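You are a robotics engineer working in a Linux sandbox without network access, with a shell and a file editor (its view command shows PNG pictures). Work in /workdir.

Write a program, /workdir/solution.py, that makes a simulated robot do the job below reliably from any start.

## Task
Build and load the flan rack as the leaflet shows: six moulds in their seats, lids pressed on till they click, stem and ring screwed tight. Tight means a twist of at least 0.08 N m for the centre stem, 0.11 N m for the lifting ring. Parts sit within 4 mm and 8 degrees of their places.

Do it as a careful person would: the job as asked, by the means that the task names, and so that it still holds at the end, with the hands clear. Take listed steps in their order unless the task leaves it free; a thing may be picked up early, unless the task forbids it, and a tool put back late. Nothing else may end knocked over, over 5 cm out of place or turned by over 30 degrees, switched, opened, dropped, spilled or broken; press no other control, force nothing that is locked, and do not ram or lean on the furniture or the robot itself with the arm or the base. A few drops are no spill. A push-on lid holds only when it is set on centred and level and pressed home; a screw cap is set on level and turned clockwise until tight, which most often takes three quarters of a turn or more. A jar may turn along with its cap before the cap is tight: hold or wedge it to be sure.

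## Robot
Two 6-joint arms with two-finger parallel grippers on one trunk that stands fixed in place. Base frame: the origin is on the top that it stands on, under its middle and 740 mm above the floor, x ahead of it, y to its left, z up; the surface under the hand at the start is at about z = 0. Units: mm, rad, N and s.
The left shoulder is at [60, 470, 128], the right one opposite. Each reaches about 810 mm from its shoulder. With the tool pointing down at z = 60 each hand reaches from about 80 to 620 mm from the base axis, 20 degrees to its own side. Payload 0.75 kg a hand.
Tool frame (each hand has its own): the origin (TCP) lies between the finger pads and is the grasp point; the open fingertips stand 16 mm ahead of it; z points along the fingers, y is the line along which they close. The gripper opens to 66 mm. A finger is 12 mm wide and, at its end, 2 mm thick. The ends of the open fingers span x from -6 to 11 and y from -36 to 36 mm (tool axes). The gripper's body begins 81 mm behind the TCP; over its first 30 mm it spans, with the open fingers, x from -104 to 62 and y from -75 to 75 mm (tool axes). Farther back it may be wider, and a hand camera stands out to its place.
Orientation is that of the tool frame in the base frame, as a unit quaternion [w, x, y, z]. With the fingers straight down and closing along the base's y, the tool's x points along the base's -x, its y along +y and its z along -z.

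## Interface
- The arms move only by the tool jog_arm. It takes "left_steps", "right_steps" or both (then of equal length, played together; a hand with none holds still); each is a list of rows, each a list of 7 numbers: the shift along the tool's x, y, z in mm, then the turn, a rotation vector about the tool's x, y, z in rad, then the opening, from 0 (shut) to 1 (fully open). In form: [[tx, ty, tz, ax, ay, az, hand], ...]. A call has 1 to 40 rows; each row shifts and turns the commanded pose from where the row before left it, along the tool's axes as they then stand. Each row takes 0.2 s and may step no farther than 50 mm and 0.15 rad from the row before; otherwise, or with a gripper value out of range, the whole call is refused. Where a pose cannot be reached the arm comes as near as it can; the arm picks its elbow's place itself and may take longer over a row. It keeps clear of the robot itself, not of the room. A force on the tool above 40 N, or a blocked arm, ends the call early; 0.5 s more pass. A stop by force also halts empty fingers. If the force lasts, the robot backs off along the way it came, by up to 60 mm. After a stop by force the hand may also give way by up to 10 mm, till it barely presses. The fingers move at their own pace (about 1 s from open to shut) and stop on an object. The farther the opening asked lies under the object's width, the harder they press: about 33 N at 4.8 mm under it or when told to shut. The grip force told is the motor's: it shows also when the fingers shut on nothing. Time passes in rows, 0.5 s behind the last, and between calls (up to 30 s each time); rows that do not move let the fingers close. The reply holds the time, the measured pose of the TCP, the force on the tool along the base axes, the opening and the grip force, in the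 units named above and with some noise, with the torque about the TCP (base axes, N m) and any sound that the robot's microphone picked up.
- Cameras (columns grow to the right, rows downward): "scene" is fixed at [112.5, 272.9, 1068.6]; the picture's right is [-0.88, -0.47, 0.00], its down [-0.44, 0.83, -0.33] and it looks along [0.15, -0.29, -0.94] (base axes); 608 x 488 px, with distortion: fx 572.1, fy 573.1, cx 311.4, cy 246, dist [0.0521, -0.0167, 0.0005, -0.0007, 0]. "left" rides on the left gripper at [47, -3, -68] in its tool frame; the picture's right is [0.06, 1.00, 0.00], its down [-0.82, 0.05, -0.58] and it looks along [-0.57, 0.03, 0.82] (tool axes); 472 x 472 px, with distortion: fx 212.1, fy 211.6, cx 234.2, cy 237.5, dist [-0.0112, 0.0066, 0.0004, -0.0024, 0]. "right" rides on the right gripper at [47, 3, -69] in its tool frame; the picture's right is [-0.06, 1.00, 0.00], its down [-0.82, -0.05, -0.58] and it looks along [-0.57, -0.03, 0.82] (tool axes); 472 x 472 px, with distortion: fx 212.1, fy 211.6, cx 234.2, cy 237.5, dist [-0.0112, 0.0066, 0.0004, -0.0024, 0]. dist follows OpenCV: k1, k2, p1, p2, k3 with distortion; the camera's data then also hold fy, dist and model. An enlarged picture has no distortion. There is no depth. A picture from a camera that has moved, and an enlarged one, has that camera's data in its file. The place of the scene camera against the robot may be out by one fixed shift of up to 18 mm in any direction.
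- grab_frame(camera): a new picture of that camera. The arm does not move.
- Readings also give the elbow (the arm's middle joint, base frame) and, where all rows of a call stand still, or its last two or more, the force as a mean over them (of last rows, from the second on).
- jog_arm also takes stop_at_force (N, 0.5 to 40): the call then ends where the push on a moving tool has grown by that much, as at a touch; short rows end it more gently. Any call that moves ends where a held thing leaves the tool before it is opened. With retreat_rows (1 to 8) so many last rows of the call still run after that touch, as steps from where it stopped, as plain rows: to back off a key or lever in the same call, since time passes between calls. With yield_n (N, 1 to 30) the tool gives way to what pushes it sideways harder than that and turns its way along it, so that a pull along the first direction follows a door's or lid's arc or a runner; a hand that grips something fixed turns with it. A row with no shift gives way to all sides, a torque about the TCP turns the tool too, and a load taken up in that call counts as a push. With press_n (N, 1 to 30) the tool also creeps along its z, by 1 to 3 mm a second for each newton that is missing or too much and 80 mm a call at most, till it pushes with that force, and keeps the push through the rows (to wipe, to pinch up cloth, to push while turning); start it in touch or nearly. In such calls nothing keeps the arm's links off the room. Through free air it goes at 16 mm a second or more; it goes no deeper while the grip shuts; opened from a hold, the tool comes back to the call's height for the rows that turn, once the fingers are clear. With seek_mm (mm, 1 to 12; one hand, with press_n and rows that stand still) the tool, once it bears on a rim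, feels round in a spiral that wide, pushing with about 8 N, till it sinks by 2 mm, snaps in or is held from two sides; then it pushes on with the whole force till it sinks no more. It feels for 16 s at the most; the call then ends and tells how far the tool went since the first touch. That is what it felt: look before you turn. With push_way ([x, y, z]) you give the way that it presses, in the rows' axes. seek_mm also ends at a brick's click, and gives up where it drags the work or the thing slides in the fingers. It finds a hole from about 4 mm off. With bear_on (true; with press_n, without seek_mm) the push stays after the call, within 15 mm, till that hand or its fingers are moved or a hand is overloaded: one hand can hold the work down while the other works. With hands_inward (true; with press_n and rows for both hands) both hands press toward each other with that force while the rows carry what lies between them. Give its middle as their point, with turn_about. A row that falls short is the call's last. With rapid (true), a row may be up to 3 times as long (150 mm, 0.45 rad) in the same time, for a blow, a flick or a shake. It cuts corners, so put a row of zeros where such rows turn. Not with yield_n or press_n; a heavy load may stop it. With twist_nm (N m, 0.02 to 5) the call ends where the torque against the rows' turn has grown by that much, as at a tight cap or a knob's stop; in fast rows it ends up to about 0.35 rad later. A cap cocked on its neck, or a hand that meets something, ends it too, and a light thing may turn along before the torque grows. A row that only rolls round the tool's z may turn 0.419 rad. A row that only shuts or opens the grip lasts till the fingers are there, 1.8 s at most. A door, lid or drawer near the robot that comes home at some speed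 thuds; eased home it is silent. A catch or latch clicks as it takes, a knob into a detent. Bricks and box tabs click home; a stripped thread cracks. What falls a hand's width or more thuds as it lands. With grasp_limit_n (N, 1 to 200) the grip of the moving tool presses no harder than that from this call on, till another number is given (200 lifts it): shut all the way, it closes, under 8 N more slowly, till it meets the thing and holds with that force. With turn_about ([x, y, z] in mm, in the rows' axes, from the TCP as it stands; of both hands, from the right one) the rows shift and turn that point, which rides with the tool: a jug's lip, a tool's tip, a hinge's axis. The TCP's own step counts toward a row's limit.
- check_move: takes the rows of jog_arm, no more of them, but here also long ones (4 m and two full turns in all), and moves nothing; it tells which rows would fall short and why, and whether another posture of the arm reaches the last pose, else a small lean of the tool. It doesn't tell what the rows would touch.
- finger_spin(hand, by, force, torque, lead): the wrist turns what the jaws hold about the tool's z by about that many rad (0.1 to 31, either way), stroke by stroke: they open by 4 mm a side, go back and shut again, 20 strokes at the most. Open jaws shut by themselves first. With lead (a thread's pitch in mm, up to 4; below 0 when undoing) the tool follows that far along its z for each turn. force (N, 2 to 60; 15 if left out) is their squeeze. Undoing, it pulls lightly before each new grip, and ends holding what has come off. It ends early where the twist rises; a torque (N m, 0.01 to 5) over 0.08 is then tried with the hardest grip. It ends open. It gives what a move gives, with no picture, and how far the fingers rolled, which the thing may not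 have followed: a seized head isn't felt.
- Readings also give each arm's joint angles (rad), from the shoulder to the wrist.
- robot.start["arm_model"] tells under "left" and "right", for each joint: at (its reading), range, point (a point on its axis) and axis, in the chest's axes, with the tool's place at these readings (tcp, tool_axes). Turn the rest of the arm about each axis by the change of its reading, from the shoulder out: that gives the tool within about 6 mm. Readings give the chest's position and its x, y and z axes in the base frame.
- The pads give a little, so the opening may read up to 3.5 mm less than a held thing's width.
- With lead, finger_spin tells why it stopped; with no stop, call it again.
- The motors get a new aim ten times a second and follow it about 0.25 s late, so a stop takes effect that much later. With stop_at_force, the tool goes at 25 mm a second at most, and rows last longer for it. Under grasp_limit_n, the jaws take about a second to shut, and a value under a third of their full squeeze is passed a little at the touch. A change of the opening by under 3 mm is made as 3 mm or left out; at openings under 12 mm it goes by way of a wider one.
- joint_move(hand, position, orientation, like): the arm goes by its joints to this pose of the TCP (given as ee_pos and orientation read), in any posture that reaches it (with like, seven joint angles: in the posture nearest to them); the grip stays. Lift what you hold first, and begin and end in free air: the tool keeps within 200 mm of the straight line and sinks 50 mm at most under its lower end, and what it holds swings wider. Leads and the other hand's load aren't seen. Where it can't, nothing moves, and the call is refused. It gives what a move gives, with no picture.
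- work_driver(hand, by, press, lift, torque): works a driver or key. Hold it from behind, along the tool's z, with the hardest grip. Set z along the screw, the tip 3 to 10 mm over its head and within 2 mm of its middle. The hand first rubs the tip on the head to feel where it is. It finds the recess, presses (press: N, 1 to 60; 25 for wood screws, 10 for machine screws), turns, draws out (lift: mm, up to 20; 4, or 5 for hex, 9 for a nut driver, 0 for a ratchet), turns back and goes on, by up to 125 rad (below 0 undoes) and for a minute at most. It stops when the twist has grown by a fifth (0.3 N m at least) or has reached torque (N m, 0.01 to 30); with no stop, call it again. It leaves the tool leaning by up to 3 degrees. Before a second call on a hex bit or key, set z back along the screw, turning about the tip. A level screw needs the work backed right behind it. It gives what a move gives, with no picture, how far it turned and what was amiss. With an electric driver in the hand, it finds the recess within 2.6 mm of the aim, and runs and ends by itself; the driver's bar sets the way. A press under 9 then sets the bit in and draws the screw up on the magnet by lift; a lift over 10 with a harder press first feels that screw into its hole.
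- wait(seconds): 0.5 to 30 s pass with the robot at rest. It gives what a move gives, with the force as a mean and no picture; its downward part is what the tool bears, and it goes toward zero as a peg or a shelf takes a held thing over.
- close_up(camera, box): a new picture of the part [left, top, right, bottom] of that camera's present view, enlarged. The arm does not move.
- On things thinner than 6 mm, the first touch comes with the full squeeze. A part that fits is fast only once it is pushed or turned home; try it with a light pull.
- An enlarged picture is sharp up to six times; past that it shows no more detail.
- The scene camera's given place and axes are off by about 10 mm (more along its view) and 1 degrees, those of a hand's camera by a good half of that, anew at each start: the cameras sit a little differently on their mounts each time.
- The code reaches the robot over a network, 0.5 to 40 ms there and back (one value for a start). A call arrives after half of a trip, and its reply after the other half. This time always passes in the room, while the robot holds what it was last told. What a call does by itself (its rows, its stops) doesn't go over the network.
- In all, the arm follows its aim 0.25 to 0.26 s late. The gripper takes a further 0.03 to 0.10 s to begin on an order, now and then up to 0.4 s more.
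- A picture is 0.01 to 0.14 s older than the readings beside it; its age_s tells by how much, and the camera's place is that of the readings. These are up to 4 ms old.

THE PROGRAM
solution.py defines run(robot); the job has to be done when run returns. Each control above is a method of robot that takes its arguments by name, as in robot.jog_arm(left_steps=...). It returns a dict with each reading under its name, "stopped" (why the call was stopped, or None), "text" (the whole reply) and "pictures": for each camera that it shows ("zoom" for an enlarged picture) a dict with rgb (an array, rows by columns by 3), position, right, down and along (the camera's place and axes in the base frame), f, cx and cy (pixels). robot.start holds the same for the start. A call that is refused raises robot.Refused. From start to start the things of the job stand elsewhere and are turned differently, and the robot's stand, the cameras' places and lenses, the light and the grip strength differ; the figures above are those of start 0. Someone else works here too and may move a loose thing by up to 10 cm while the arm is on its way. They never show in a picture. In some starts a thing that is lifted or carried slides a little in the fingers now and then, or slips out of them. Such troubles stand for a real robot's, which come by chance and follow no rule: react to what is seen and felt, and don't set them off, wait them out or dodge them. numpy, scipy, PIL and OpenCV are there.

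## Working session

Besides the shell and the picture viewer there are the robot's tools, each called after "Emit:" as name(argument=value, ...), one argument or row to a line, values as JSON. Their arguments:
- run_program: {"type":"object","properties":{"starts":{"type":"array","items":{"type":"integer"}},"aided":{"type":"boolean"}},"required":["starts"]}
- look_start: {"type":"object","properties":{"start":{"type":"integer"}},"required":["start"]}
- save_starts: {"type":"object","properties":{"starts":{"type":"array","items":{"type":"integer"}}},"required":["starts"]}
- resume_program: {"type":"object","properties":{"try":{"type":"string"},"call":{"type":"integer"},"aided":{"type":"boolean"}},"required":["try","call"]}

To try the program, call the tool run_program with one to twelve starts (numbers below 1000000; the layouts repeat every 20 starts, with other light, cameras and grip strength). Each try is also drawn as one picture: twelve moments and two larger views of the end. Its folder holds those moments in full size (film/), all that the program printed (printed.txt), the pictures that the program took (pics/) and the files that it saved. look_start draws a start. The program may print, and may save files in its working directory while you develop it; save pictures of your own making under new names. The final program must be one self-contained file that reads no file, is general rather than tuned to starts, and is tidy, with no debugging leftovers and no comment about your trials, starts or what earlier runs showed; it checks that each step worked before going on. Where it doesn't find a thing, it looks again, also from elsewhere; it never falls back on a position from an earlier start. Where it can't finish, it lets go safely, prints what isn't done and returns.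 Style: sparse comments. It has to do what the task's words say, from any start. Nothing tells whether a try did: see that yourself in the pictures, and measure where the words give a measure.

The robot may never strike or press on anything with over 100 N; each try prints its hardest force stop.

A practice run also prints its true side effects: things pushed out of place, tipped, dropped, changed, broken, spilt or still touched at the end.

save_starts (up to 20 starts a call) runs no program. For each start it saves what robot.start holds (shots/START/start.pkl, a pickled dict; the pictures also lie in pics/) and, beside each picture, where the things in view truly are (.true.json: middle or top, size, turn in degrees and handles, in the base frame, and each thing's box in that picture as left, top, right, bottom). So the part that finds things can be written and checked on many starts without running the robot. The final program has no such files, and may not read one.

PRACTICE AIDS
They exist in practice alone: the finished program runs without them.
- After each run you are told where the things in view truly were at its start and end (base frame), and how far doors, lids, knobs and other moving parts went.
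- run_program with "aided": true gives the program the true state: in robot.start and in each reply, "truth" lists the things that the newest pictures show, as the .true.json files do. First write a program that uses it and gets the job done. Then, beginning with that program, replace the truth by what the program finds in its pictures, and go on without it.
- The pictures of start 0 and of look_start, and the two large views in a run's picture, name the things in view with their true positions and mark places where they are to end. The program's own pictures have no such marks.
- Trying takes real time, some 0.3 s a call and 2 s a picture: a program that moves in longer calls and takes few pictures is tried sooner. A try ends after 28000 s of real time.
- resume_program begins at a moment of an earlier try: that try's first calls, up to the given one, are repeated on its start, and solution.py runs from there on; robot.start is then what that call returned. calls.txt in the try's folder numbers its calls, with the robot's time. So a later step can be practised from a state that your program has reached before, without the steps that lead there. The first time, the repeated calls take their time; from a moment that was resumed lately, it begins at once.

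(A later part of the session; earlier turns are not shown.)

View /workdir/tmp/sc0.png

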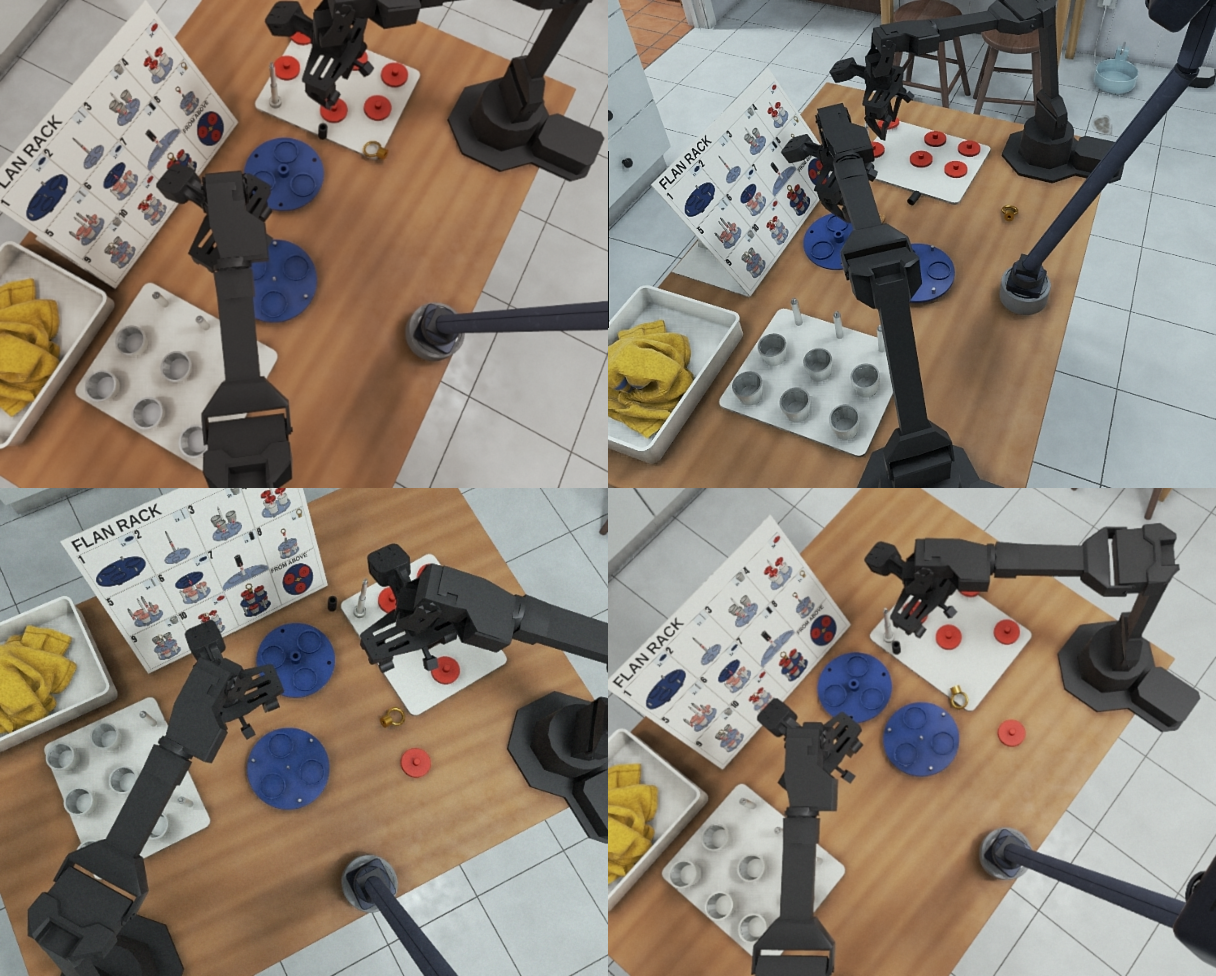

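View /workdir/tmp/sc4.png

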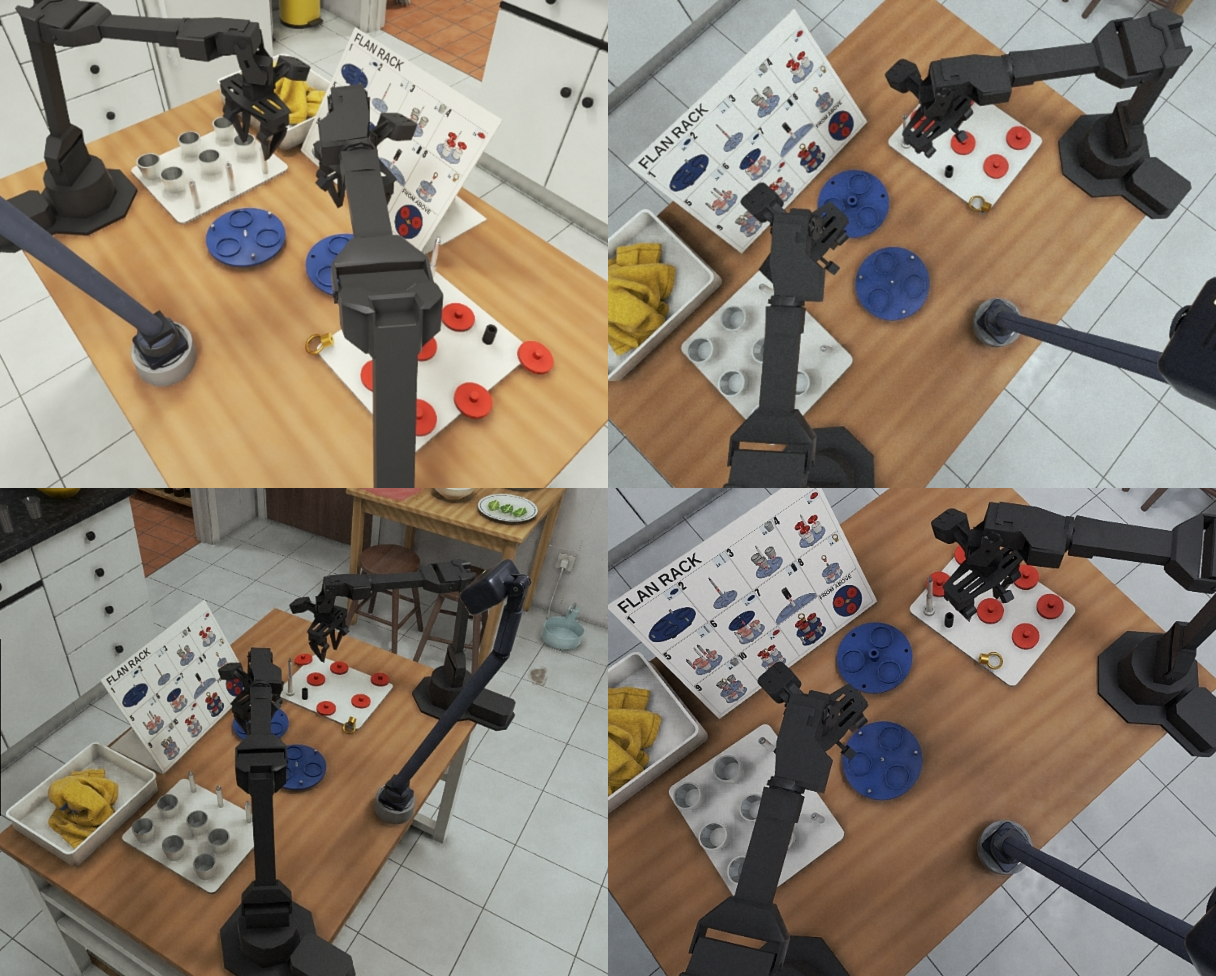

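View /workdir/tmp/sc8.png

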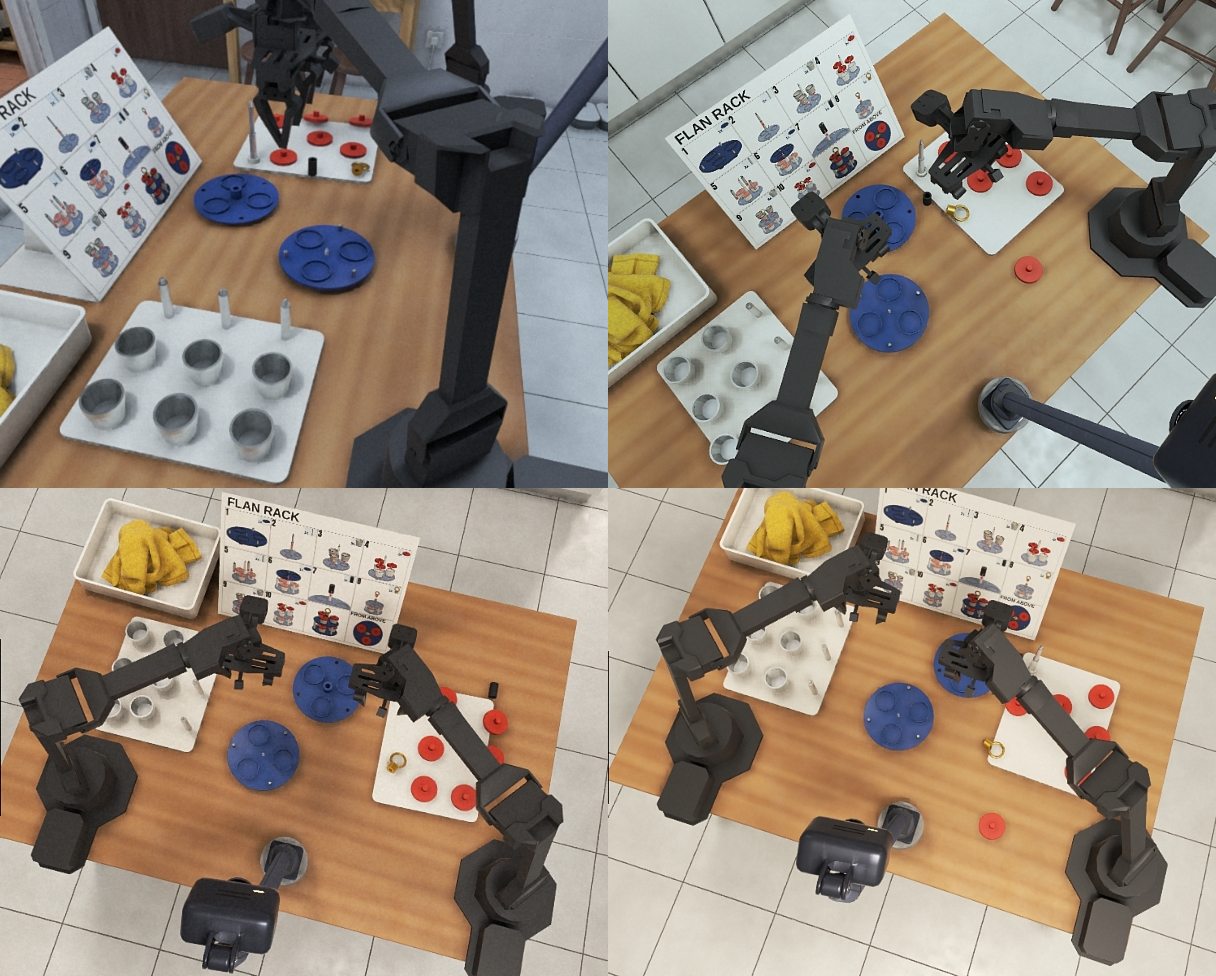

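View /workdir/tmp/sc12.png

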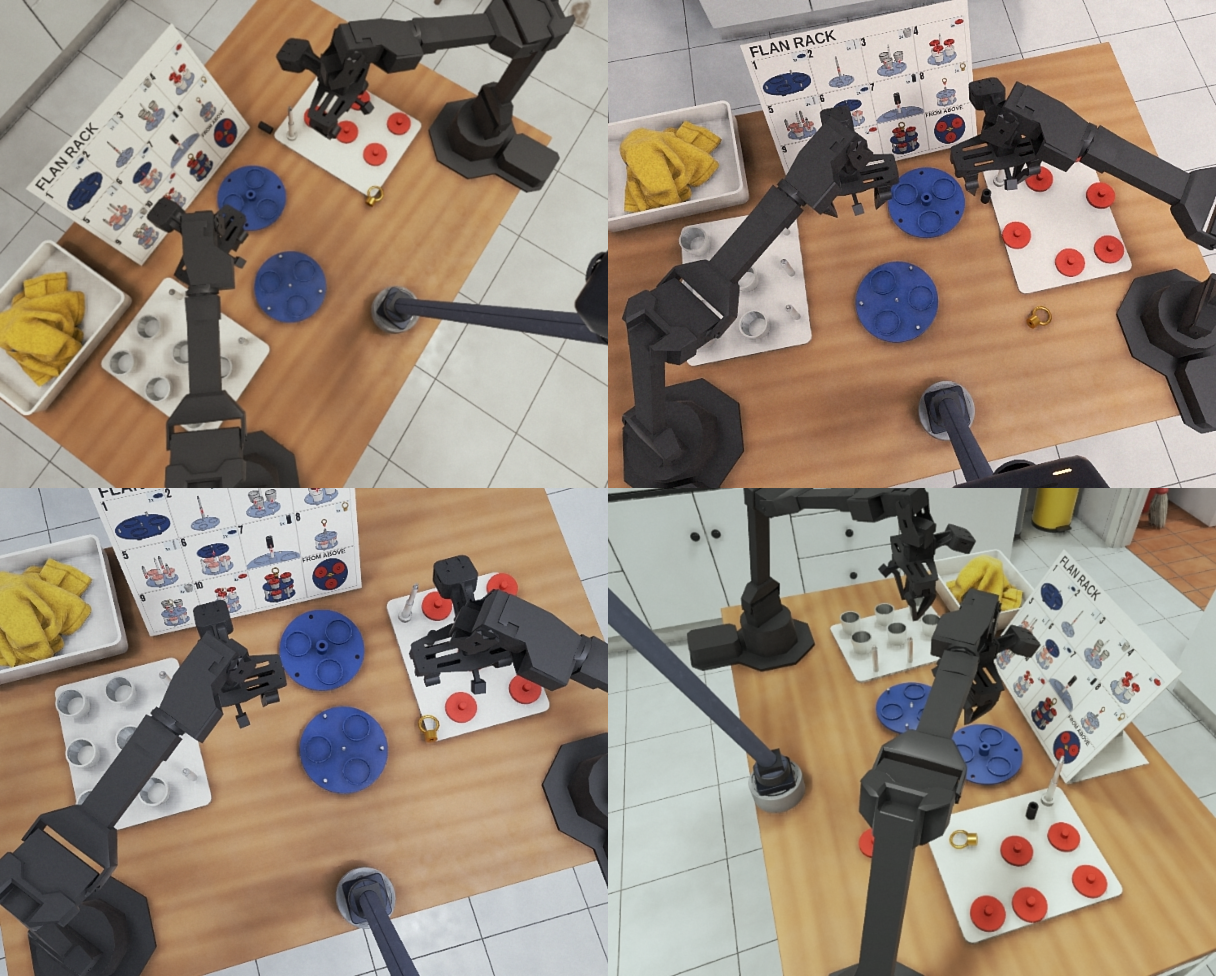

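View /workdir/tmp/sc16.png

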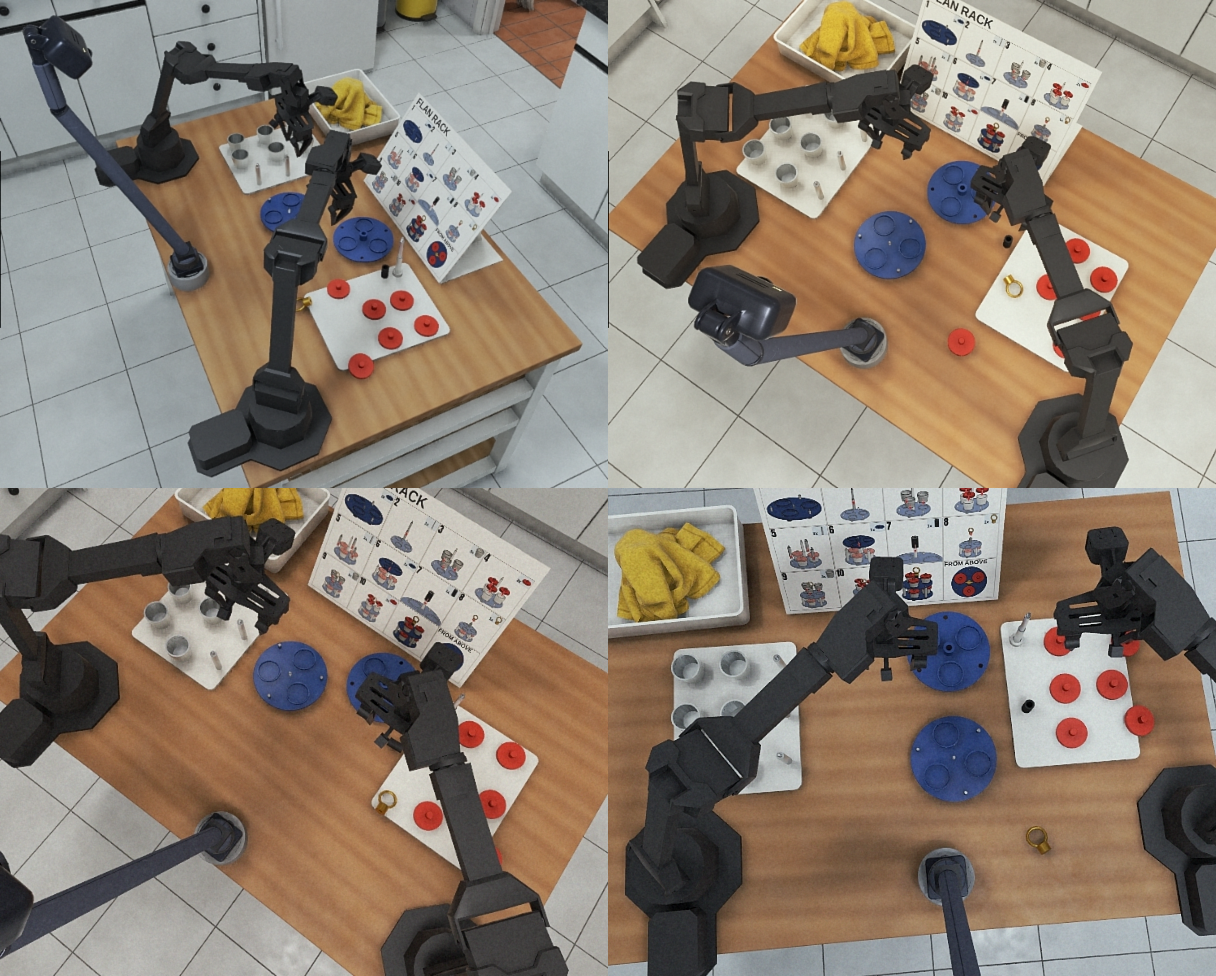

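```bash
cd /workdir; python3 -c "
import json,pickle
for n in range(20):
    T={}
    for c in ('scene','left','right'):
        for t in json.load(open(f'shots/{n}/pics/000_{c}.true.json'))['things']:
            T[(t['name'],tuple(t['centre']))]=t
    d=pickle.load(open(f'shots/{n}/start.pkl','rb'))
    print('==',n,d['left_ee_pos'],d['right_ee_pos'],d['pictures']['scene']['position'])
    s=''
    last=None
    for k in sorted(T):
        t=T[k]
        if k[0]!=last: s+='\n '+k[0]+':'; last=k[0]
        s+=' (%d,%d,%d'%tuple(t['centre'])
        if 'rack' in k[0] or 'ring' in k[0]: s+=' y%d'%t['yaw']
        if t['tilt']: s+=' T%d'%t['tilt']
        if k[0] in ('lifting ring','centre stem'): s+=str(t['size'])
        s+=')'
    print(s.replace('\n',' |'))
"
```

```text
== 0 [345.0, 71.6, 215.4] [342.6, -239.7, 239.8] [ 112.5  272.9 1068.6]
 | flan mould: (264,267,28) (280,365,28) (375,277,28) (375,365,28) (470,277,28) (470,365,28) | footed flan rack: (307,53,15 y88) | mould lid: (302,-377,19) (306,-467,19) (381,-329,19) (401,-463,19) | pillar: (285,190,47) (375,190,47) (465,190,47) | stem sleeve: (374,-266,25) | upper flan rack: (402,-151,20 y-96)
== 1 [344.8, 70.2, 215.5] [373.1, -185.2, 217.0] [ -75.8  881.9 1085. ]
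 | flan mould: (221,315,28) (222,403,28) (316,315,28) (317,403,28) (411,314,28) (412,402,28) | footed flan rack: (228,24,15 y170) | mould lid: (246,-415,19) (253,-325,19) (340,-422,19) (348,-333,19) | pillar: (225,228,47) (315,228,47) (405,227,47) | stem sleeve: (315,-195,9 T90) | upper flan rack: (424,-6,20 y-90 T5)
== 2 [343.2, 82.0, 216.0] [296.5, -193.1, 283.1] [  99.8   68.9 1098.8]
 | flan mould: (272,308,28) (275,430,28) (375,327,28) (375,415,28) (470,327,28) (470,415,28) | footed flan rack: (261,39,15 y83) | mould lid: (159,-192,11) (299,-338,19) (381,-438,19) (394,-331,19) | pillar: (285,240,47) (375,240,47) (465,240,47) | stem sleeve: (532,-197,17) | upper flan rack: (458,-74,20 y-93)
== 3 [339.6, 93.9, 215.7] [380.7, -233.4, 217.2] [  96.5  151.3 1158. ]
 | flan mould: (262,312,28) (298,406,28) (375,327,28) (375,415,28) (470,327,28) (470,415,28) | footed flan rack: (279,-85,15 y175) | mould lid: (136,-216,11) (280,-397,19) (375,-307,19) (415,-438,17 T14) | pillar: (285,240,47) (375,240,47) (465,240,47) | stem sleeve: (447,-211,25) | upper flan rack: (465,-87,20 y-87)
== 4 [317.9, 154.2, 216.1] [338.2, -93.7, 215.1] [-120.9 -570.2  844.8]
 | flan mould: (212,451,28) (230,377,28) (325,377,28) (325,465,28) (420,377,28) (420,465,28) | footed flan rack: (263,147,15 y-82) | mould lid: (250,-346,19) (253,-256,19) (338,-381,19) (347,-258,19) | pillar: (235,290,47) (325,290,47) (415,290,47) | stem sleeve: (447,-324,25) | upper flan rack: (374,-40,20 y-85)
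== 5 [312.0, 167.1, 262.2] [312.7, -163.0, 217.6] [  69.7  187.5 1119.6]
 | flan mould: (227,364,28) (230,452,28) (322,362,28) (325,450,28) (417,359,28) (420,447,28) | footed flan rack: (225,83,15 y-177) | mould lid: (230,-278,19) (235,-368,19) (324,-272,19) (401,-360,19) | pillar: (230,277,47) (320,275,47) (410,272,47) | stem sleeve: (299,-191,25) | upper flan rack: (415,7,20 y-93)
== 6 [334.6, 110.5, 214.8] [349.0, -229.1, 216.9] [-371.7 1009.4 1320.1]
 | flan mould: (280,415,28) (298,341,28) (375,327,28) (375,415,28) (470,327,28) (470,415,28) | footed flan rack: (286,25,15 y-76) | mould lid: (271,-423,19) (271,-303,19) (406,-402,19) (438,-314,19) | pillar: (285,240,47) (375,240,47) (465,240,47) | stem sleeve: (422,-226,25) | upper flan rack: (468,-62,20 y-88)
== 7 [325.5, 135.3, 215.1] [349.7, -228.4, 216.9] [  73.1  146.1 1058.5]
 | flan mould: (289,399,28) (290,312,28) (369,316,28) (375,403,28) (464,309,28) (470,397,28) | footed flan rack: (286,67,15 y-90) | mould lid: (295,-340,19) (311,-428,19) (388,-323,19) (398,-437,19) | pillar: (273,235,47) (363,229,47) (453,223,47) | stem sleeve: (426,-236,25) | upper flan rack: (470,-63,20 y-88)
== 8 [304.6, 181.1, 291.6] [338.0, -96.5, 215.9] [143.4 820.4 641. ]
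 | flan mould: (280,377,28) (280,465,28) (375,377,28) (375,465,28) (470,377,28) (470,465,28) | footed flan rack: (262,105,15 y171) | mould lid: (275,-249,19) (278,-385,17 T12) (356,-280,19) (385,-374,18 T16) | pillar: (285,290,47) (375,290,47) (465,290,47) | stem sleeve: (342,-143,25) | upper flan rack: (464,-22,20 y-94)
== 9 [344.8, 73.9, 215.1] [305.8, -176.9, 289.6] [  34.1  182.2 1146.4]
 | flan mould: (292,431,28) (375,327,28) (375,415,28) (470,327,28) (470,415,28) | footed flan rack: (286,42,15 y-70) | mould lid: (158,-237,11) (280,-397,19) (375,-397,19) (375,-307,19) (470,-307,19) | pillar: (285,240,47) (375,240,47) (465,240,47) | stem sleeve: (420,-187,17) | upper flan rack: (460,-80,20 y-90)
== 10 [317.6, 154.8, 217.0] [331.8, -116.0, 216.3] [ -94.9  -70.6 1421.8]
 | flan mould: (230,465,28) (248,397,28) (325,377,28) (325,465,28) (420,377,28) (420,465,28) | footed flan rack: (216,108,15 y-2) | mould lid: (231,-258,19) (235,-348,19) (326,-254,19) (339,-392,16 T12) | pillar: (235,290,47) (325,290,47) (415,290,47) | stem sleeve: (499,-366,9 T90) | upper flan rack: (406,7,20 y-94)
== 11 [367.5, 198.2, 216.0] [278.2, -72.3, 271.6] [-165.4 -106.  1442.2]
 | flan mould: (230,377,28) (236,473,28) (325,377,28) (325,465,28) (420,377,28) (420,465,28) | footed flan rack: (239,85,15 y-91) | mould lid: (64,-191,11) (239,-339,19) (328,-362,19) (375,-260,19) | pillar: (235,290,47) (325,290,47) (415,290,47) | stem sleeve: (467,-127,9 T90) | upper flan rack: (410,-30,20 y-90)
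== 12 [325.1, 137.0, 216.6] [297.8, -191.1, 293.2] [  80.7  208.5 1104.8]
 | flan mould: (230,415,28) (245,311,28) (325,327,28) (325,415,28) (420,327,28) (420,415,28) | footed flan rack: (223,84,15 y-8) | mould lid: (230,-397,19) (235,-296,19) (325,-307,19) (348,-398,19) | pillar: (235,240,47) (325,240,47) (415,240,47) | stem sleeve: (496,-207,9 T90) | upper flan rack: (419,-40,20 y-94)
== 13 [343.8, 76.2, 215.9] [318.9, -151.6, 254.7] [ -67.7   57.5 1051.5]
 | flan mould: (231,314,28) (238,415,28) (330,324,28) (333,412,28) (428,409,28) (481,204,24 T14) | footed flan rack: (222,44,15 y-6) | mould lid: (221,-312,19) (230,-397,19) (348,-421,19) (415,-308,19) | pillar: (237,240,47) (327,237,47) (417,234,47) | stem sleeve: (399,-186,17) | upper flan rack: (418,-62,20 y-94)
== 14 [334.8, 112.4, 216.8] [289.2, -203.6, 273.3] [  84.5   78.  1114.8]
 | flan mould: (274,308,28) (280,415,28) (375,327,28) (375,415,28) (470,327,28) (470,415,28) | footed flan rack: (260,-38,15 y-76) | mould lid: (278,-271,19) (280,-397,19) (367,-323,19) (375,-397,19) | pillar: (285,240,47) (375,240,47) (465,240,47) | stem sleeve: (419,-256,25) | upper flan rack: (458,-52,20 y-88)
== 15 [323.0, 144.0, 274.3] [340.7, -86.3, 214.9] [  54.1 -629.3  855.4]
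 | flan mould: (264,451,28) (270,363,28) (359,457,28) (365,370,28) (454,464,28) (460,376,28) | footed flan rack: (320,124,15 y-87) | mould lid: (146,-174,11) (284,-365,19) (357,-374,19) (382,-278,19) | pillar: (281,277,47) (371,283,47) (461,289,47) | stem sleeve: (442,-218,25) | upper flan rack: (421,-49,20 y-103)
== 16 [339.5, 96.0, 250.3] [330.3, -121.4, 215.6] [ -144.3 -1116.2  1333.5]
 | flan mould: (266,341,28) (280,415,28) (375,327,28) (375,415,28) (470,327,28) (470,415,28) | footed flan rack: (317,90,15 y-90) | mould lid: (276,-427,17 T14) (325,-206,19) (373,-389,19) (377,-299,19) (452,-303,19) | pillar: (285,240,47) (375,240,47) | stem sleeve: (452,-214,25) | upper flan rack: (460,-80,20 y-90)
== 17 [325.5, 138.4, 245.0] [329.7, -122.3, 216.6] [-178.9 -270.4 1387.8]
 | flan mould: (222,371,28) (229,472,28) (315,461,28) (316,373,28) (410,463,28) (411,375,28) | footed flan rack: (217,83,15 y-99) | mould lid: (119,-169,11) (236,-360,19) (328,-267,19) (331,-357,19) | pillar: (228,285,47) (318,286,47) (408,288,47) | stem sleeve: (367,-136,17) | upper flan rack: (418,17,20 y-92)
== 18 [320.9, 147.8, 260.4] [312.3, -164.7, 244.8] [  41.7 -198.7 1050.1]
 | flan mould: (262,326,28) (296,415,28) (375,327,28) (375,415,28) (470,327,28) | footed flan rack: (361,100,15 y86) | mould lid: (278,-447,16 T11) (280,-307,19) (375,-397,19) (375,-307,19) (477,-287,19) | pillar: (285,240,47) (375,240,47) (465,240,47) | stem sleeve: (366,-174,9 T90) | upper flan rack: (460,-80,20 y-90)
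== 19 [346.5, 64.1, 215.6] [339.8, -243.5, 256.0] [  67.1   51.2 1109.8]
 | flan mould: (229,362,28) (324,362,28) (325,450,28) (419,361,28) (420,449,28) | footed flan rack: (212,-35,15 y103) | mould lid: (242,-262,19) (256,-395,17 T13) (329,-351,19) (329,-261,19) (424,-261,19) | pillar: (234,275,47) (324,275,47) (414,274,47) | stem sleeve: (297,-183,25) | upper flan rack: (423,-45,20 y-90)
```

```bash
cd /workdir; cat > solution.py <<'E'
import numpy as np
from PIL import Image
def run(robot):
    print(robot.start.keys())
    print(robot.start.get('truth'))
    def cu(name,cam,box):
        r=robot.close_up(camera=cam,box=box)
        p=r['pictures']['zoom']
        print(name,{k:v for k,v in p.items() if k!='rgb'},p['rgb'].shape, r['text'])
        Image.fromarray(p['rgb']).save(name+'.png')
    r=robot.jog_arm(left_steps=[[20,30,-10,0,0,0,1]]*5, right_steps=[[20,-30,-10,0,0,0,1]]*5)
    print(r['text'], list(r['pictures']))
    cu('a','scene',[50,0,330,190])
    cu('b','scene',[60,30,200,140])
    cu('c','scene',[180,0,320,110])
    cu('d','scene',[80,100,220,200])
    cu('e','scene',[190,60,330,170])
    cu('f','scene',[240,230,340,330])
    cu('g','scene',[245,125,345,225])
    cu('h','scene',[320,70,400,150])
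    cu('i','scene',[370,205,420,255])
    r=robot.grab_frame(camera='left')
    print(r['text'], r.keys())
E
```

```text
(no output)
```

Emit:
run_program(
  starts=[2],
  aided=true,
)

```text
start 2: the program ran to its end; ended at 3 s after 11 calls; force stops 0; side effects: none; picture: runs/002_start2/film.png
truly, at the start (base frame, mm): footed flan rack middle [261.0, 39.0, 15.0], turned 83.0 degrees; pillar middle [285.0, 240.0, 47.0], turned -90.0 degrees; pillar middle [375.0, 240.0, 47.0], turned -90.0 degrees; pillar middle [465.0, 240.0, 47.0], turned -90.0 degrees; upper flan rack middle [458.0, -74.0, 20.0], turned -93.0 degrees; flan mould middle [275.0, 430.0, 28.0], turned 6.0 degrees; flan mould middle [272.0, 308.0, 28.0], turned -45.0 degrees; flan mould middle [375.0, 415.0, 28.0], turned -90.0 degrees; flan mould middle [375.0, 327.0, 28.0], turned -90.0 degrees; flan mould middle [470.0, 415.0, 28.0], turned -90.0 degrees; flan mould middle [470.0, 327.0, 28.0], turned -90.0 degrees; stem sleeve middle [532.0, -197.0, 17.0], turned -147.0 degrees; mould lid middle [299.0, -338.0, 19.0], turned -86.0 degrees; mould lid middle [159.0, -192.0, 11.0], turned 115.0 degrees; mould lid middle [394.0, -331.0, 19.0], turned -86.0 degrees; mould lid middle [381.0, -438.0, 19.0], turned -119.0 degrees
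truly, at the end (base frame, mm): footed flan rack middle [261.0, 39.0, 15.0], turned 83.0 degrees; pillar middle [285.0, 240.0, 47.0], turned -90.0 degrees; pillar middle [375.0, 240.0, 47.0], turned -90.0 degrees; pillar middle [465.0, 240.0, 47.0], turned -90.0 degrees; upper flan rack middle [458.0, -74.0, 20.0], turned -93.0 degrees; flan mould middle [275.0, 430.0, 28.0], turned 6.0 degrees; flan mould middle [272.0, 308.0, 28.0], turned -45.0 degrees; flan mould middle [375.0, 415.0, 28.0], turned -90.0 degrees; flan mould middle [375.0, 327.0, 28.0], turned -90.0 degrees; flan mould middle [470.0, 415.0, 28.0], turned -90.0 degrees; flan mould middle [470.0, 327.0, 28.0], turned -90.0 degrees; stem sleeve middle [532.0, -197.0, 17.0], turned -147.0 degrees; mould lid middle [299.0, -338.0, 19.0], turned -86.0 degrees; mould lid middle [159.0, -192.0, 11.0], turned 115.0 degrees; mould lid middle [394.0, -331.0, 19.0], turned -86.0 degrees; mould lid middle [381.0, -438.0, 19.0], turned -119.0 degrees
 608, 3) 2.20 times; it has an f, cx and cy of its own
b {'position': array([  99.8,   68.9, 1098.8]), 'right': array([-0.4312, -0.9023,  0.    ]), 'down': array([-0.8786,  0.4198, -0.2275]), 'along': array([ 0.2053, -0.0981, -0.9738]), 'f': 2347.8, 'cx': 1093.9, 'cy': 944.4, 'age_s': 0.124} (486, 608, 3) 4.41 times; it has an f, cx and cy of its own
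c {'position': array([  99.8,   68.9, 1098.8]), 'right': array([-0.4312, -0.9023,  0.    ]), 'down': array([-0.8786,  0.4198, -0.2275]), 'along': array([ 0.2053, -0.0981, -0.9738]), 'f': 2327.4, 'cx': 570.4, 'cy': 1069.7, 'age_s': 0.126} (486, 608, 3) 4.37 times; it has an f, cx and cy of its own
d {'position': array([  99.8,   68.9, 1098.8]), 'right': array([-0.4312, -0.9023,  0.    ]), 'down': array([-0.8786,  0.4198, -0.2275]), 'along': array([ 0.2053, -0.0981, -0.9738]), 'f': 2343.7, 'cx': 1007.9, 'cy': 662.5, 'age_s': 0.129} (486, 608, 3) 4.40 times; it has an f, cx and cy of its own
e {'position': array([  99.8,   68.9, 1098.8]), 'right': array([-0.4312, -0.9023,  0.    ]), 'down': array([-0.8786,  0.4198, -0.2275]), 'along': array([ 0.2053, -0.0981, -0.9738]), 'f': 2320.6, 'cx': 526.8, 'cy': 810.2, 'age_s': 0.122} (486, 608, 3) 4.36 times; it has an f, cx and cy of its own
f {'position': array([  99.8,   68.9, 1098.8]), 'right': array([-0.4312, -0.9023,  0.    ]), 'down': array([-0.8786,  0.4198, -0.2275]), 'along': array([ 0.2053, -0.0981, -0.9738]), 'f': 2597.8, 'cx': 408.1, 'cy': 77.7, 'age_s': 0.124} (486, 608, 3) 4.88 times; it has an f, cx and cy of its own
g {'position': array([  99.8,   68.9, 1098.8]), 'right': array([-0.4312, -0.9023,  0.    ]), 'down': array([-0.8786,  0.4198, -0.2275]), 'along': array([ 0.2053, -0.0981, -0.9738]), 'f': 2602.1, 'cx': 384.0, 'cy': 588.7, 'age_s': 0.113} (486, 608, 3) 4.89 times; it has an f, cx and cy of its own
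h {'position': array([  99.8,   68.9, 1098.8]), 'right': array([-0.4312, -0.9023,  0.    ]), 'down': array([-0.8786,  0.4198, -0.2275]), 'along': array([ 0.2053, -0.0981, -0.9738]), 'f': 3269.2, 'cx': 6.3, 'cy': 1073.1, 'age_s': 0.126} (486, 608, 3) 6.14 times; it has an f, cx and cy of its own
i {'position': array([  99.8,   68.9, 1098.8]), 'right': array([-0.4312, -0.9023,  0.    ]), 'down': array([-0.8786,  0.4198, -0.2275]), 'along': array([ 0.2053, -0.0981, -0.9738]), 'f': 5195.7, 'cx': -511.0, 'cy': 398.6, 'age_s': 0.115} (486, 608, 3) 9.76 times; it has an f, cx and cy of its own
taken dict_keys(['stopped', 'text', 'taken', 'truth', 'pictures'])
```

```bash
cd /workdir; ls -R runs; head -c 2500 runs/002_start2/printed.txt; cat runs/002_start2/calls.txt
```

```text
runs:
002_start2

runs/002_start2:
a.png
b.png
c.png
calls.txt
d.png
e.png
f.png
film
film.png
g.png
h.png
i.png
pics
printed.txt
solution.py

runs/002_start2/film:
00_0s.png
01_0s.png
02_0s.png
03_0s.png
04_0s.png
05_0s.png
06_3s.png
07_3s.png
08_3s.png
09_3s.png
10_3s.png
11_3s.png

runs/002_start2/pics:
000_left.json
000_left.png
000_right.json
000_right.png
000_scene.json
000_scene.png
002_zoom.json
002_zoom.png
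003_zoom.json
003_zoom.png
004_zoom.json
004_zoom.png
005_zoom.json
005_zoom.png
006_zoom.json
006_zoom.png
007_zoom.json
007_zoom.png
008_zoom.json
008_zoom.png
009_zoom.json
009_zoom.png
010_zoom.json
010_zoom.png
011_left.json
011_left.png
dict_keys(['stopped', 'text', 't', 'left_ee_pos', 'left_orientation', 'left_ft_force', 'left_wrist_torque', 'left_opening', 'left_gripper_force', 'left_joint angles', 'left_elbow', 'right_ee_pos', 'right_orientation', 'right_ft_force', 'right_wrist_torque', 'right_opening', 'right_gripper_force', 'right_joint angles', 'right_elbow', 'chest position', 'chest axes', 'truth', 'pictures', 'arm_model'])
[{'name': 'footed flan rack', 'centre': [261.0, 39.0, 15.0], 'size': [162.0, 162.0, 30.0], 'yaw': 83.0, 'tilt': 0, 'foot_top_z': [0.0, 30.0]}, {'name': 'pillar', 'centre': [285.0, 240.0, 47.0], 'size': [14.0, 14.0, 77.0], 'yaw': -90.0, 'tilt': 0, 'foot_top_z': [8.0, 85.0]}, {'name': 'pillar', 'centre': [375.0, 240.0, 47.0], 'size': [14.0, 14.0, 77.0], 'yaw': -90.0, 'tilt': 0, 'foot_top_z': [8.0, 85.0]}, {'name': 'pillar', 'centre': [465.0, 240.0, 47.0], 'size': [14.0, 14.0, 77.0], 'yaw': -90.0, 'tilt': 0, 'foot_top_z': [8.0, 85.0]}, {'name': 'upper flan rack', 'centre': [458.0, -74.0, 20.0], 'size': [160.0, 162.0, 24.0], 'yaw': -93.0, 'tilt': 0, 'foot_top_z': [8.0, 32.0]}, {'name': 'flan mould', 'centre': [275.0, 430.0, 28.0], 'size': [52.0, 52.0, 40.0], 'yaw': 6.0, 'tilt': 0, 'foot_top_z': [8.0, 48.0]}, {'name': 'flan mould', 'centre': [272.0, 308.0, 28.0], 'size': [52.0, 52.0, 40.0], 'yaw': -45.0, 'tilt': 0, 'foot_top_z': [8.0, 48.0]}, {'name': 'flan mould', 'centre': [375.0, 415.0, 28.0], 'size': [52.0, 52.0, 40.0], 'yaw': -90.0, 'tilt': 0, 'foot_top_z': [8.0, 48.0]}, {'name': 'flan mould', 'centre': [375.0, 327.0, 28.0], 'size': [52.0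, 52.0, 40.0], 'yaw': -90.0, 'tilt': 0, 'foot_top_z': [8.0, 48.0]}, {'name': 'flan mould', 'centre': [470.0, 415.0, 28.0], 'size': [52.0, 52.0, 40.0], 'yaw': -90.0, 'tilt': 0, 'foot_top_z': [8.0, 48.0]}, {'name': 'flan mould', 'centre': [470.0, 327.0, 28.0], 'size': [52.0, 52.0, 40.0], 'yaw': -90.0, 'tilt': 0, 'foot_top_z': [8.0, 48.0]}, {'name': 'stem sleeve', 'centre': [532.0, -197.0, 17.0], 'size': [19.0, 18.0, 34.0], 'yaw': -147.0, 'tilt': 0, 'foot_top_z': [0.0, 34.0]}, {'name': 'mould lid', 'centre': [299.0, -338.0, 19.0], 'size': [59.0, 59.0, 21.0], 'yaw': -86.0, 'tilt': 0, 'foot_top_z': [8.0, 29.0]}, {'name': 'mould lid', 'centre': [159.0, -192.0, 11.0], 'size': [59.0, 59.0, 21.0], 'yaw': 115.0, 'tilt': 0, 'foot_top_z': [0.0, 21.0]}, {'name': 'mould lid', 'centre': [394.0, -331.0, 19.0], 'size': [59.0, 59.0, 21.0], 'yaw': -86.0, 'tilt': 0, 'foot_top_z': [8.0, 29.0]}, {'name': 'mould lid', 'centre': [381.0, -438.0, 19.0], 1 1.5 s jog_arm
2 1.6 s close_up
3 1.7 s close_up
4 1.9 s close_up
5 2.1 s close_up
6 2.2 s close_up
7 2.4 s close_up
8 2.6 s close_up
9 2.8 s close_up
10 3.0 s close_up
11 3.1 s grab_frame
```

View /workdir/runs/002_start2/film.png

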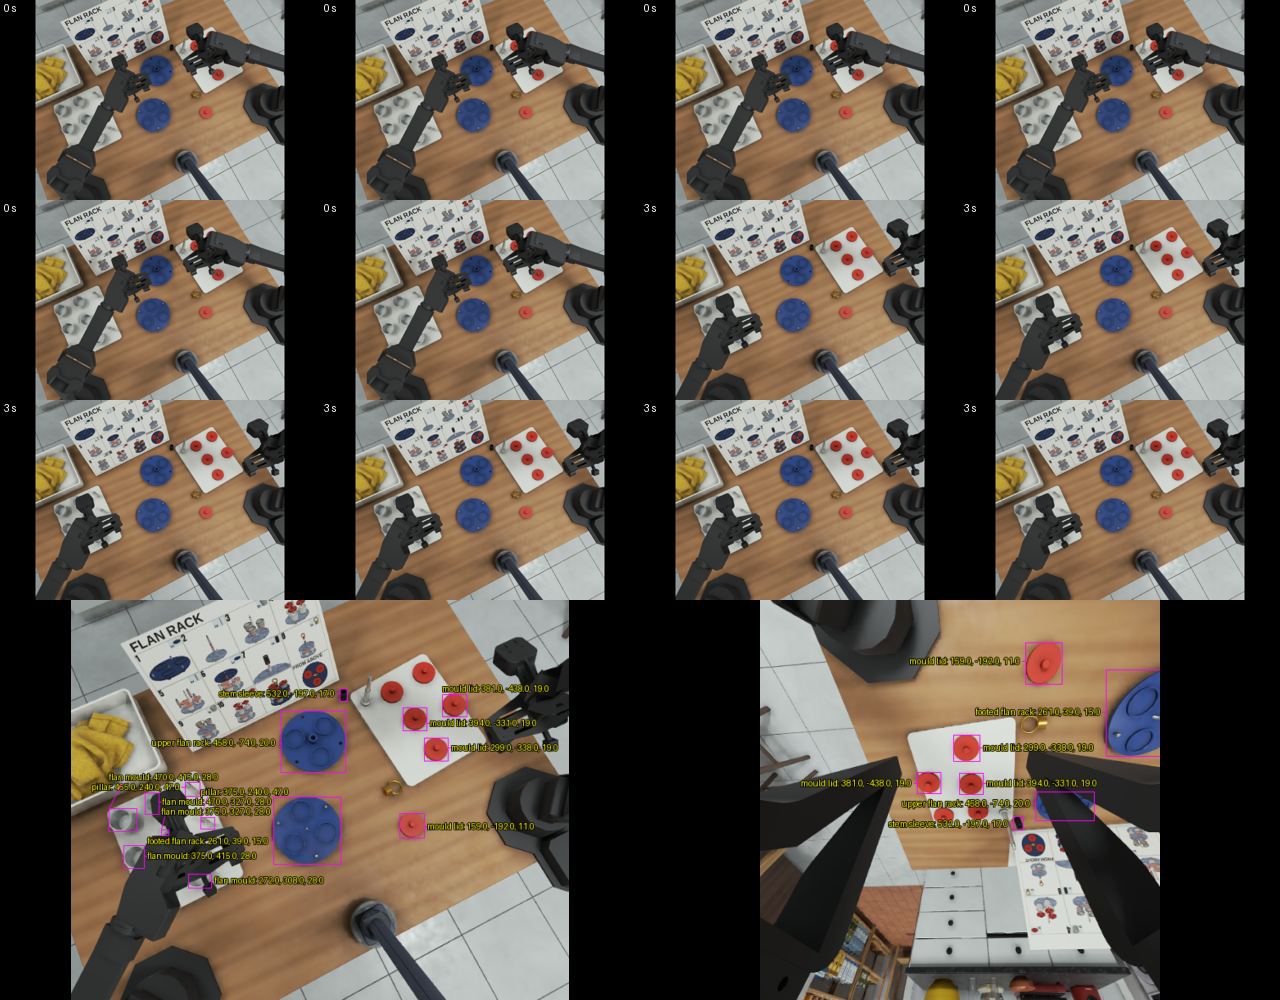

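```bash
cd /workdir; cat > mont.py <<'E'
import sys
from PIL import Image, ImageDraw
def mont(files,out,cols=2,size=None,rot=0,label=True):
    ims=[Image.open(f).convert('RGB') for f in files]
    if rot: ims=[i.rotate(rot,Image.BICUBIC) for i in ims]
    if size: ims=[i.resize((size,int(size*i.height/i.width)),Image.LANCZOS) for i in ims]
    w=max(i.width for i in ims);h=max(i.height for i in ims)
    im=Image.new('RGB',(w*cols,h*((len(ims)+cols-1)//cols)))
    d=ImageDraw.Draw(im)
    for k,i in enumerate(ims):
        im.paste(i,((k%cols)*w,(k//cols)*h))
        if label: d.text(((k%cols)*w+2,(k//cols)*h+2),files[k].split('/')[-1],fill=(0,255,0))
    im.save(out)
if __name__=='__main__':
    mont(sys.argv[4:],sys.argv[1],int(sys.argv[2]),int(sys.argv[3]))
E
python3 -c "
from mont import mont
r='runs/002_start2/'
mont([r+x+'.png' for x in 'bcde'],'tmp/m1.png',2,rot=-22)
mont([r+x+'.png' for x in 'fghi'],'tmp/m2.png',2)"
```

```text
(no output)
```

View /workdir/tmp/m1.png

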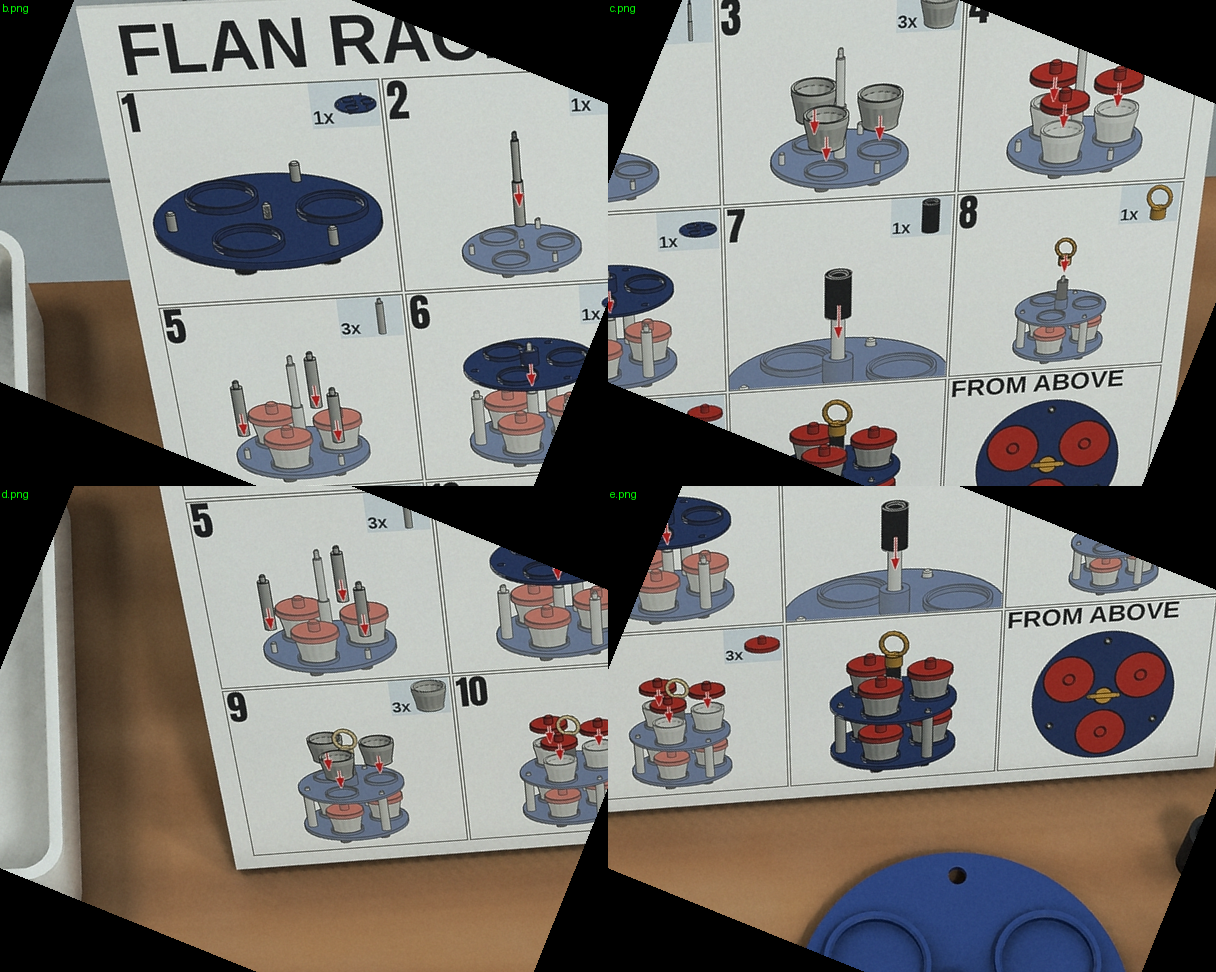

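View /workdir/tmp/m2.png

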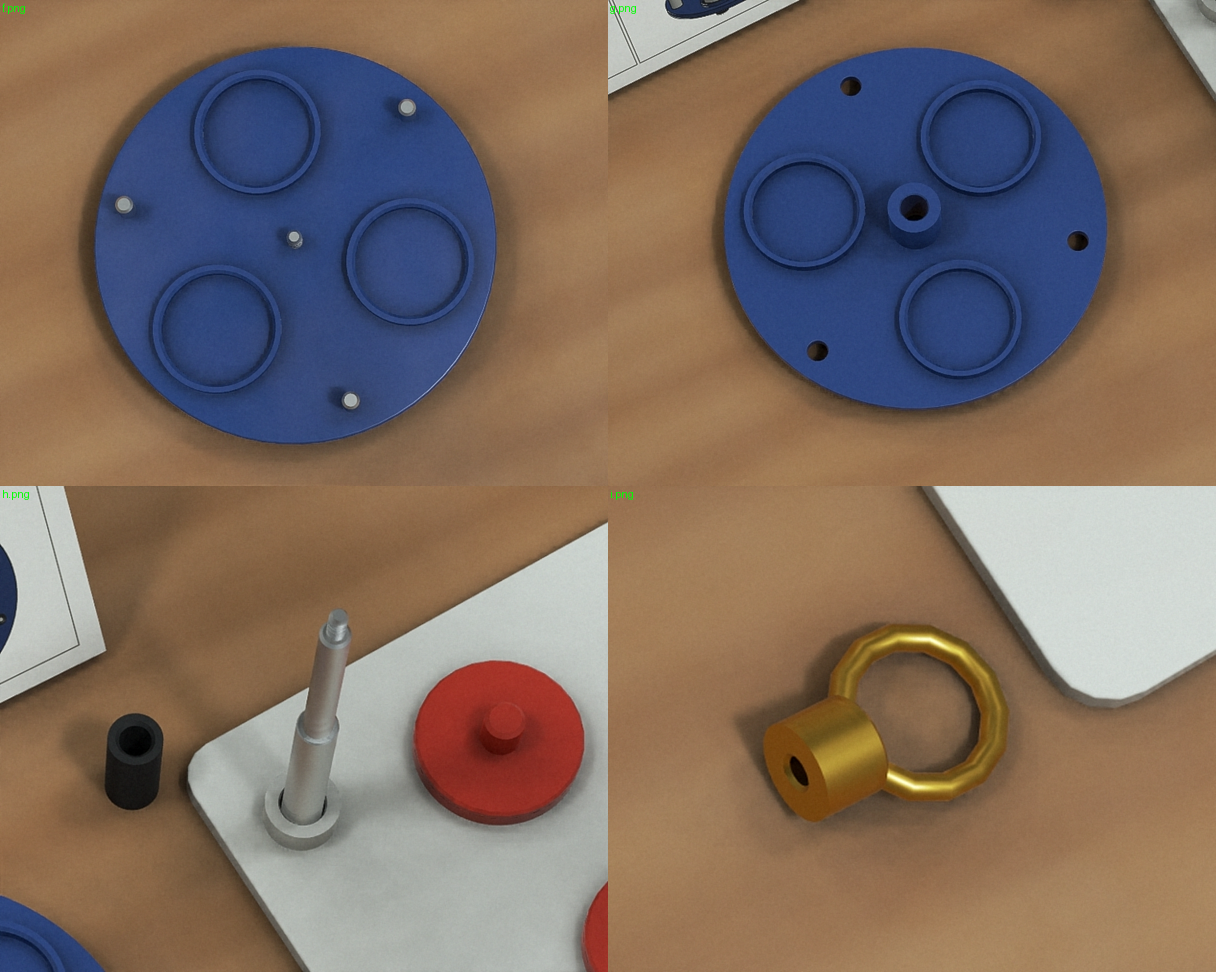

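```bash
cd /workdir; cat > solution.py <<'E'
import numpy as np, time, os, pickle
def run(robot):
    print(os.getcwd(), os.path.exists('/workdir/mont.py'), os.cpu_count(), time.time())
    log=[]
    def jog(rows,**k):
        t=time.time()
        r=robot.jog_arm(right_steps=rows,**k)
        log.append((rows,k,{a:b for a,b in r.items() if a!='pictures'}))
        print('%.2f'%(time.time()-t),r['t'],np.sum(rows,0)[:6],r['right_ee_pos'],r['right_orientation'],r['right_ft_force'],r['right_joint angles'],r['stopped'],list(r.get('pictures',{})))
        return r
    Z=[0,0,0,0,0,0,1]
    print(robot.start['right_ee_pos'],robot.start['right_orientation'],robot.start['right_joint angles'])
    for i in range(3): r=jog([Z])
    print(r['text'])
    for ax in range(3):
        for s in (1,-1,-1,1):
            for i in range(5):
                row=list(Z); row[ax]=2*s
                jog([row])
    for ax in range(3,6):
        for s in (1,-1,-1,1):
            for i in range(3):
                row=list(Z); row[ax]=0.02*s
                jog([row])
    for ax in range(3):
        for s in (1,-1):
            row=list(Z); row[ax]=20*s
            jog([row]*4)
            jog([Z])
    t=time.time(); robot.grab_frame(camera='right'); print('pic',time.time()-t)
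    t=time.time(); r=robot.close_up(camera='right',box=[150,150,300,300]); print('pic',time.time()-t,r['pictures']['zoom']['rgb'].shape,r['text'])
    t=time.time(); r=robot.wait(seconds=10); print('wait',time.time()-t,r['text'])
    print(robot.check_move(right_steps=[[-400,0,0,0,0,0,1]]))
    pickle.dump((robot.start['arm_model'],{a:b for a,b in robot.start.items() if a!='pictures'},log),open('log.pkl','wb'))
    print(time.time())
E
```

```text
(no output)
```

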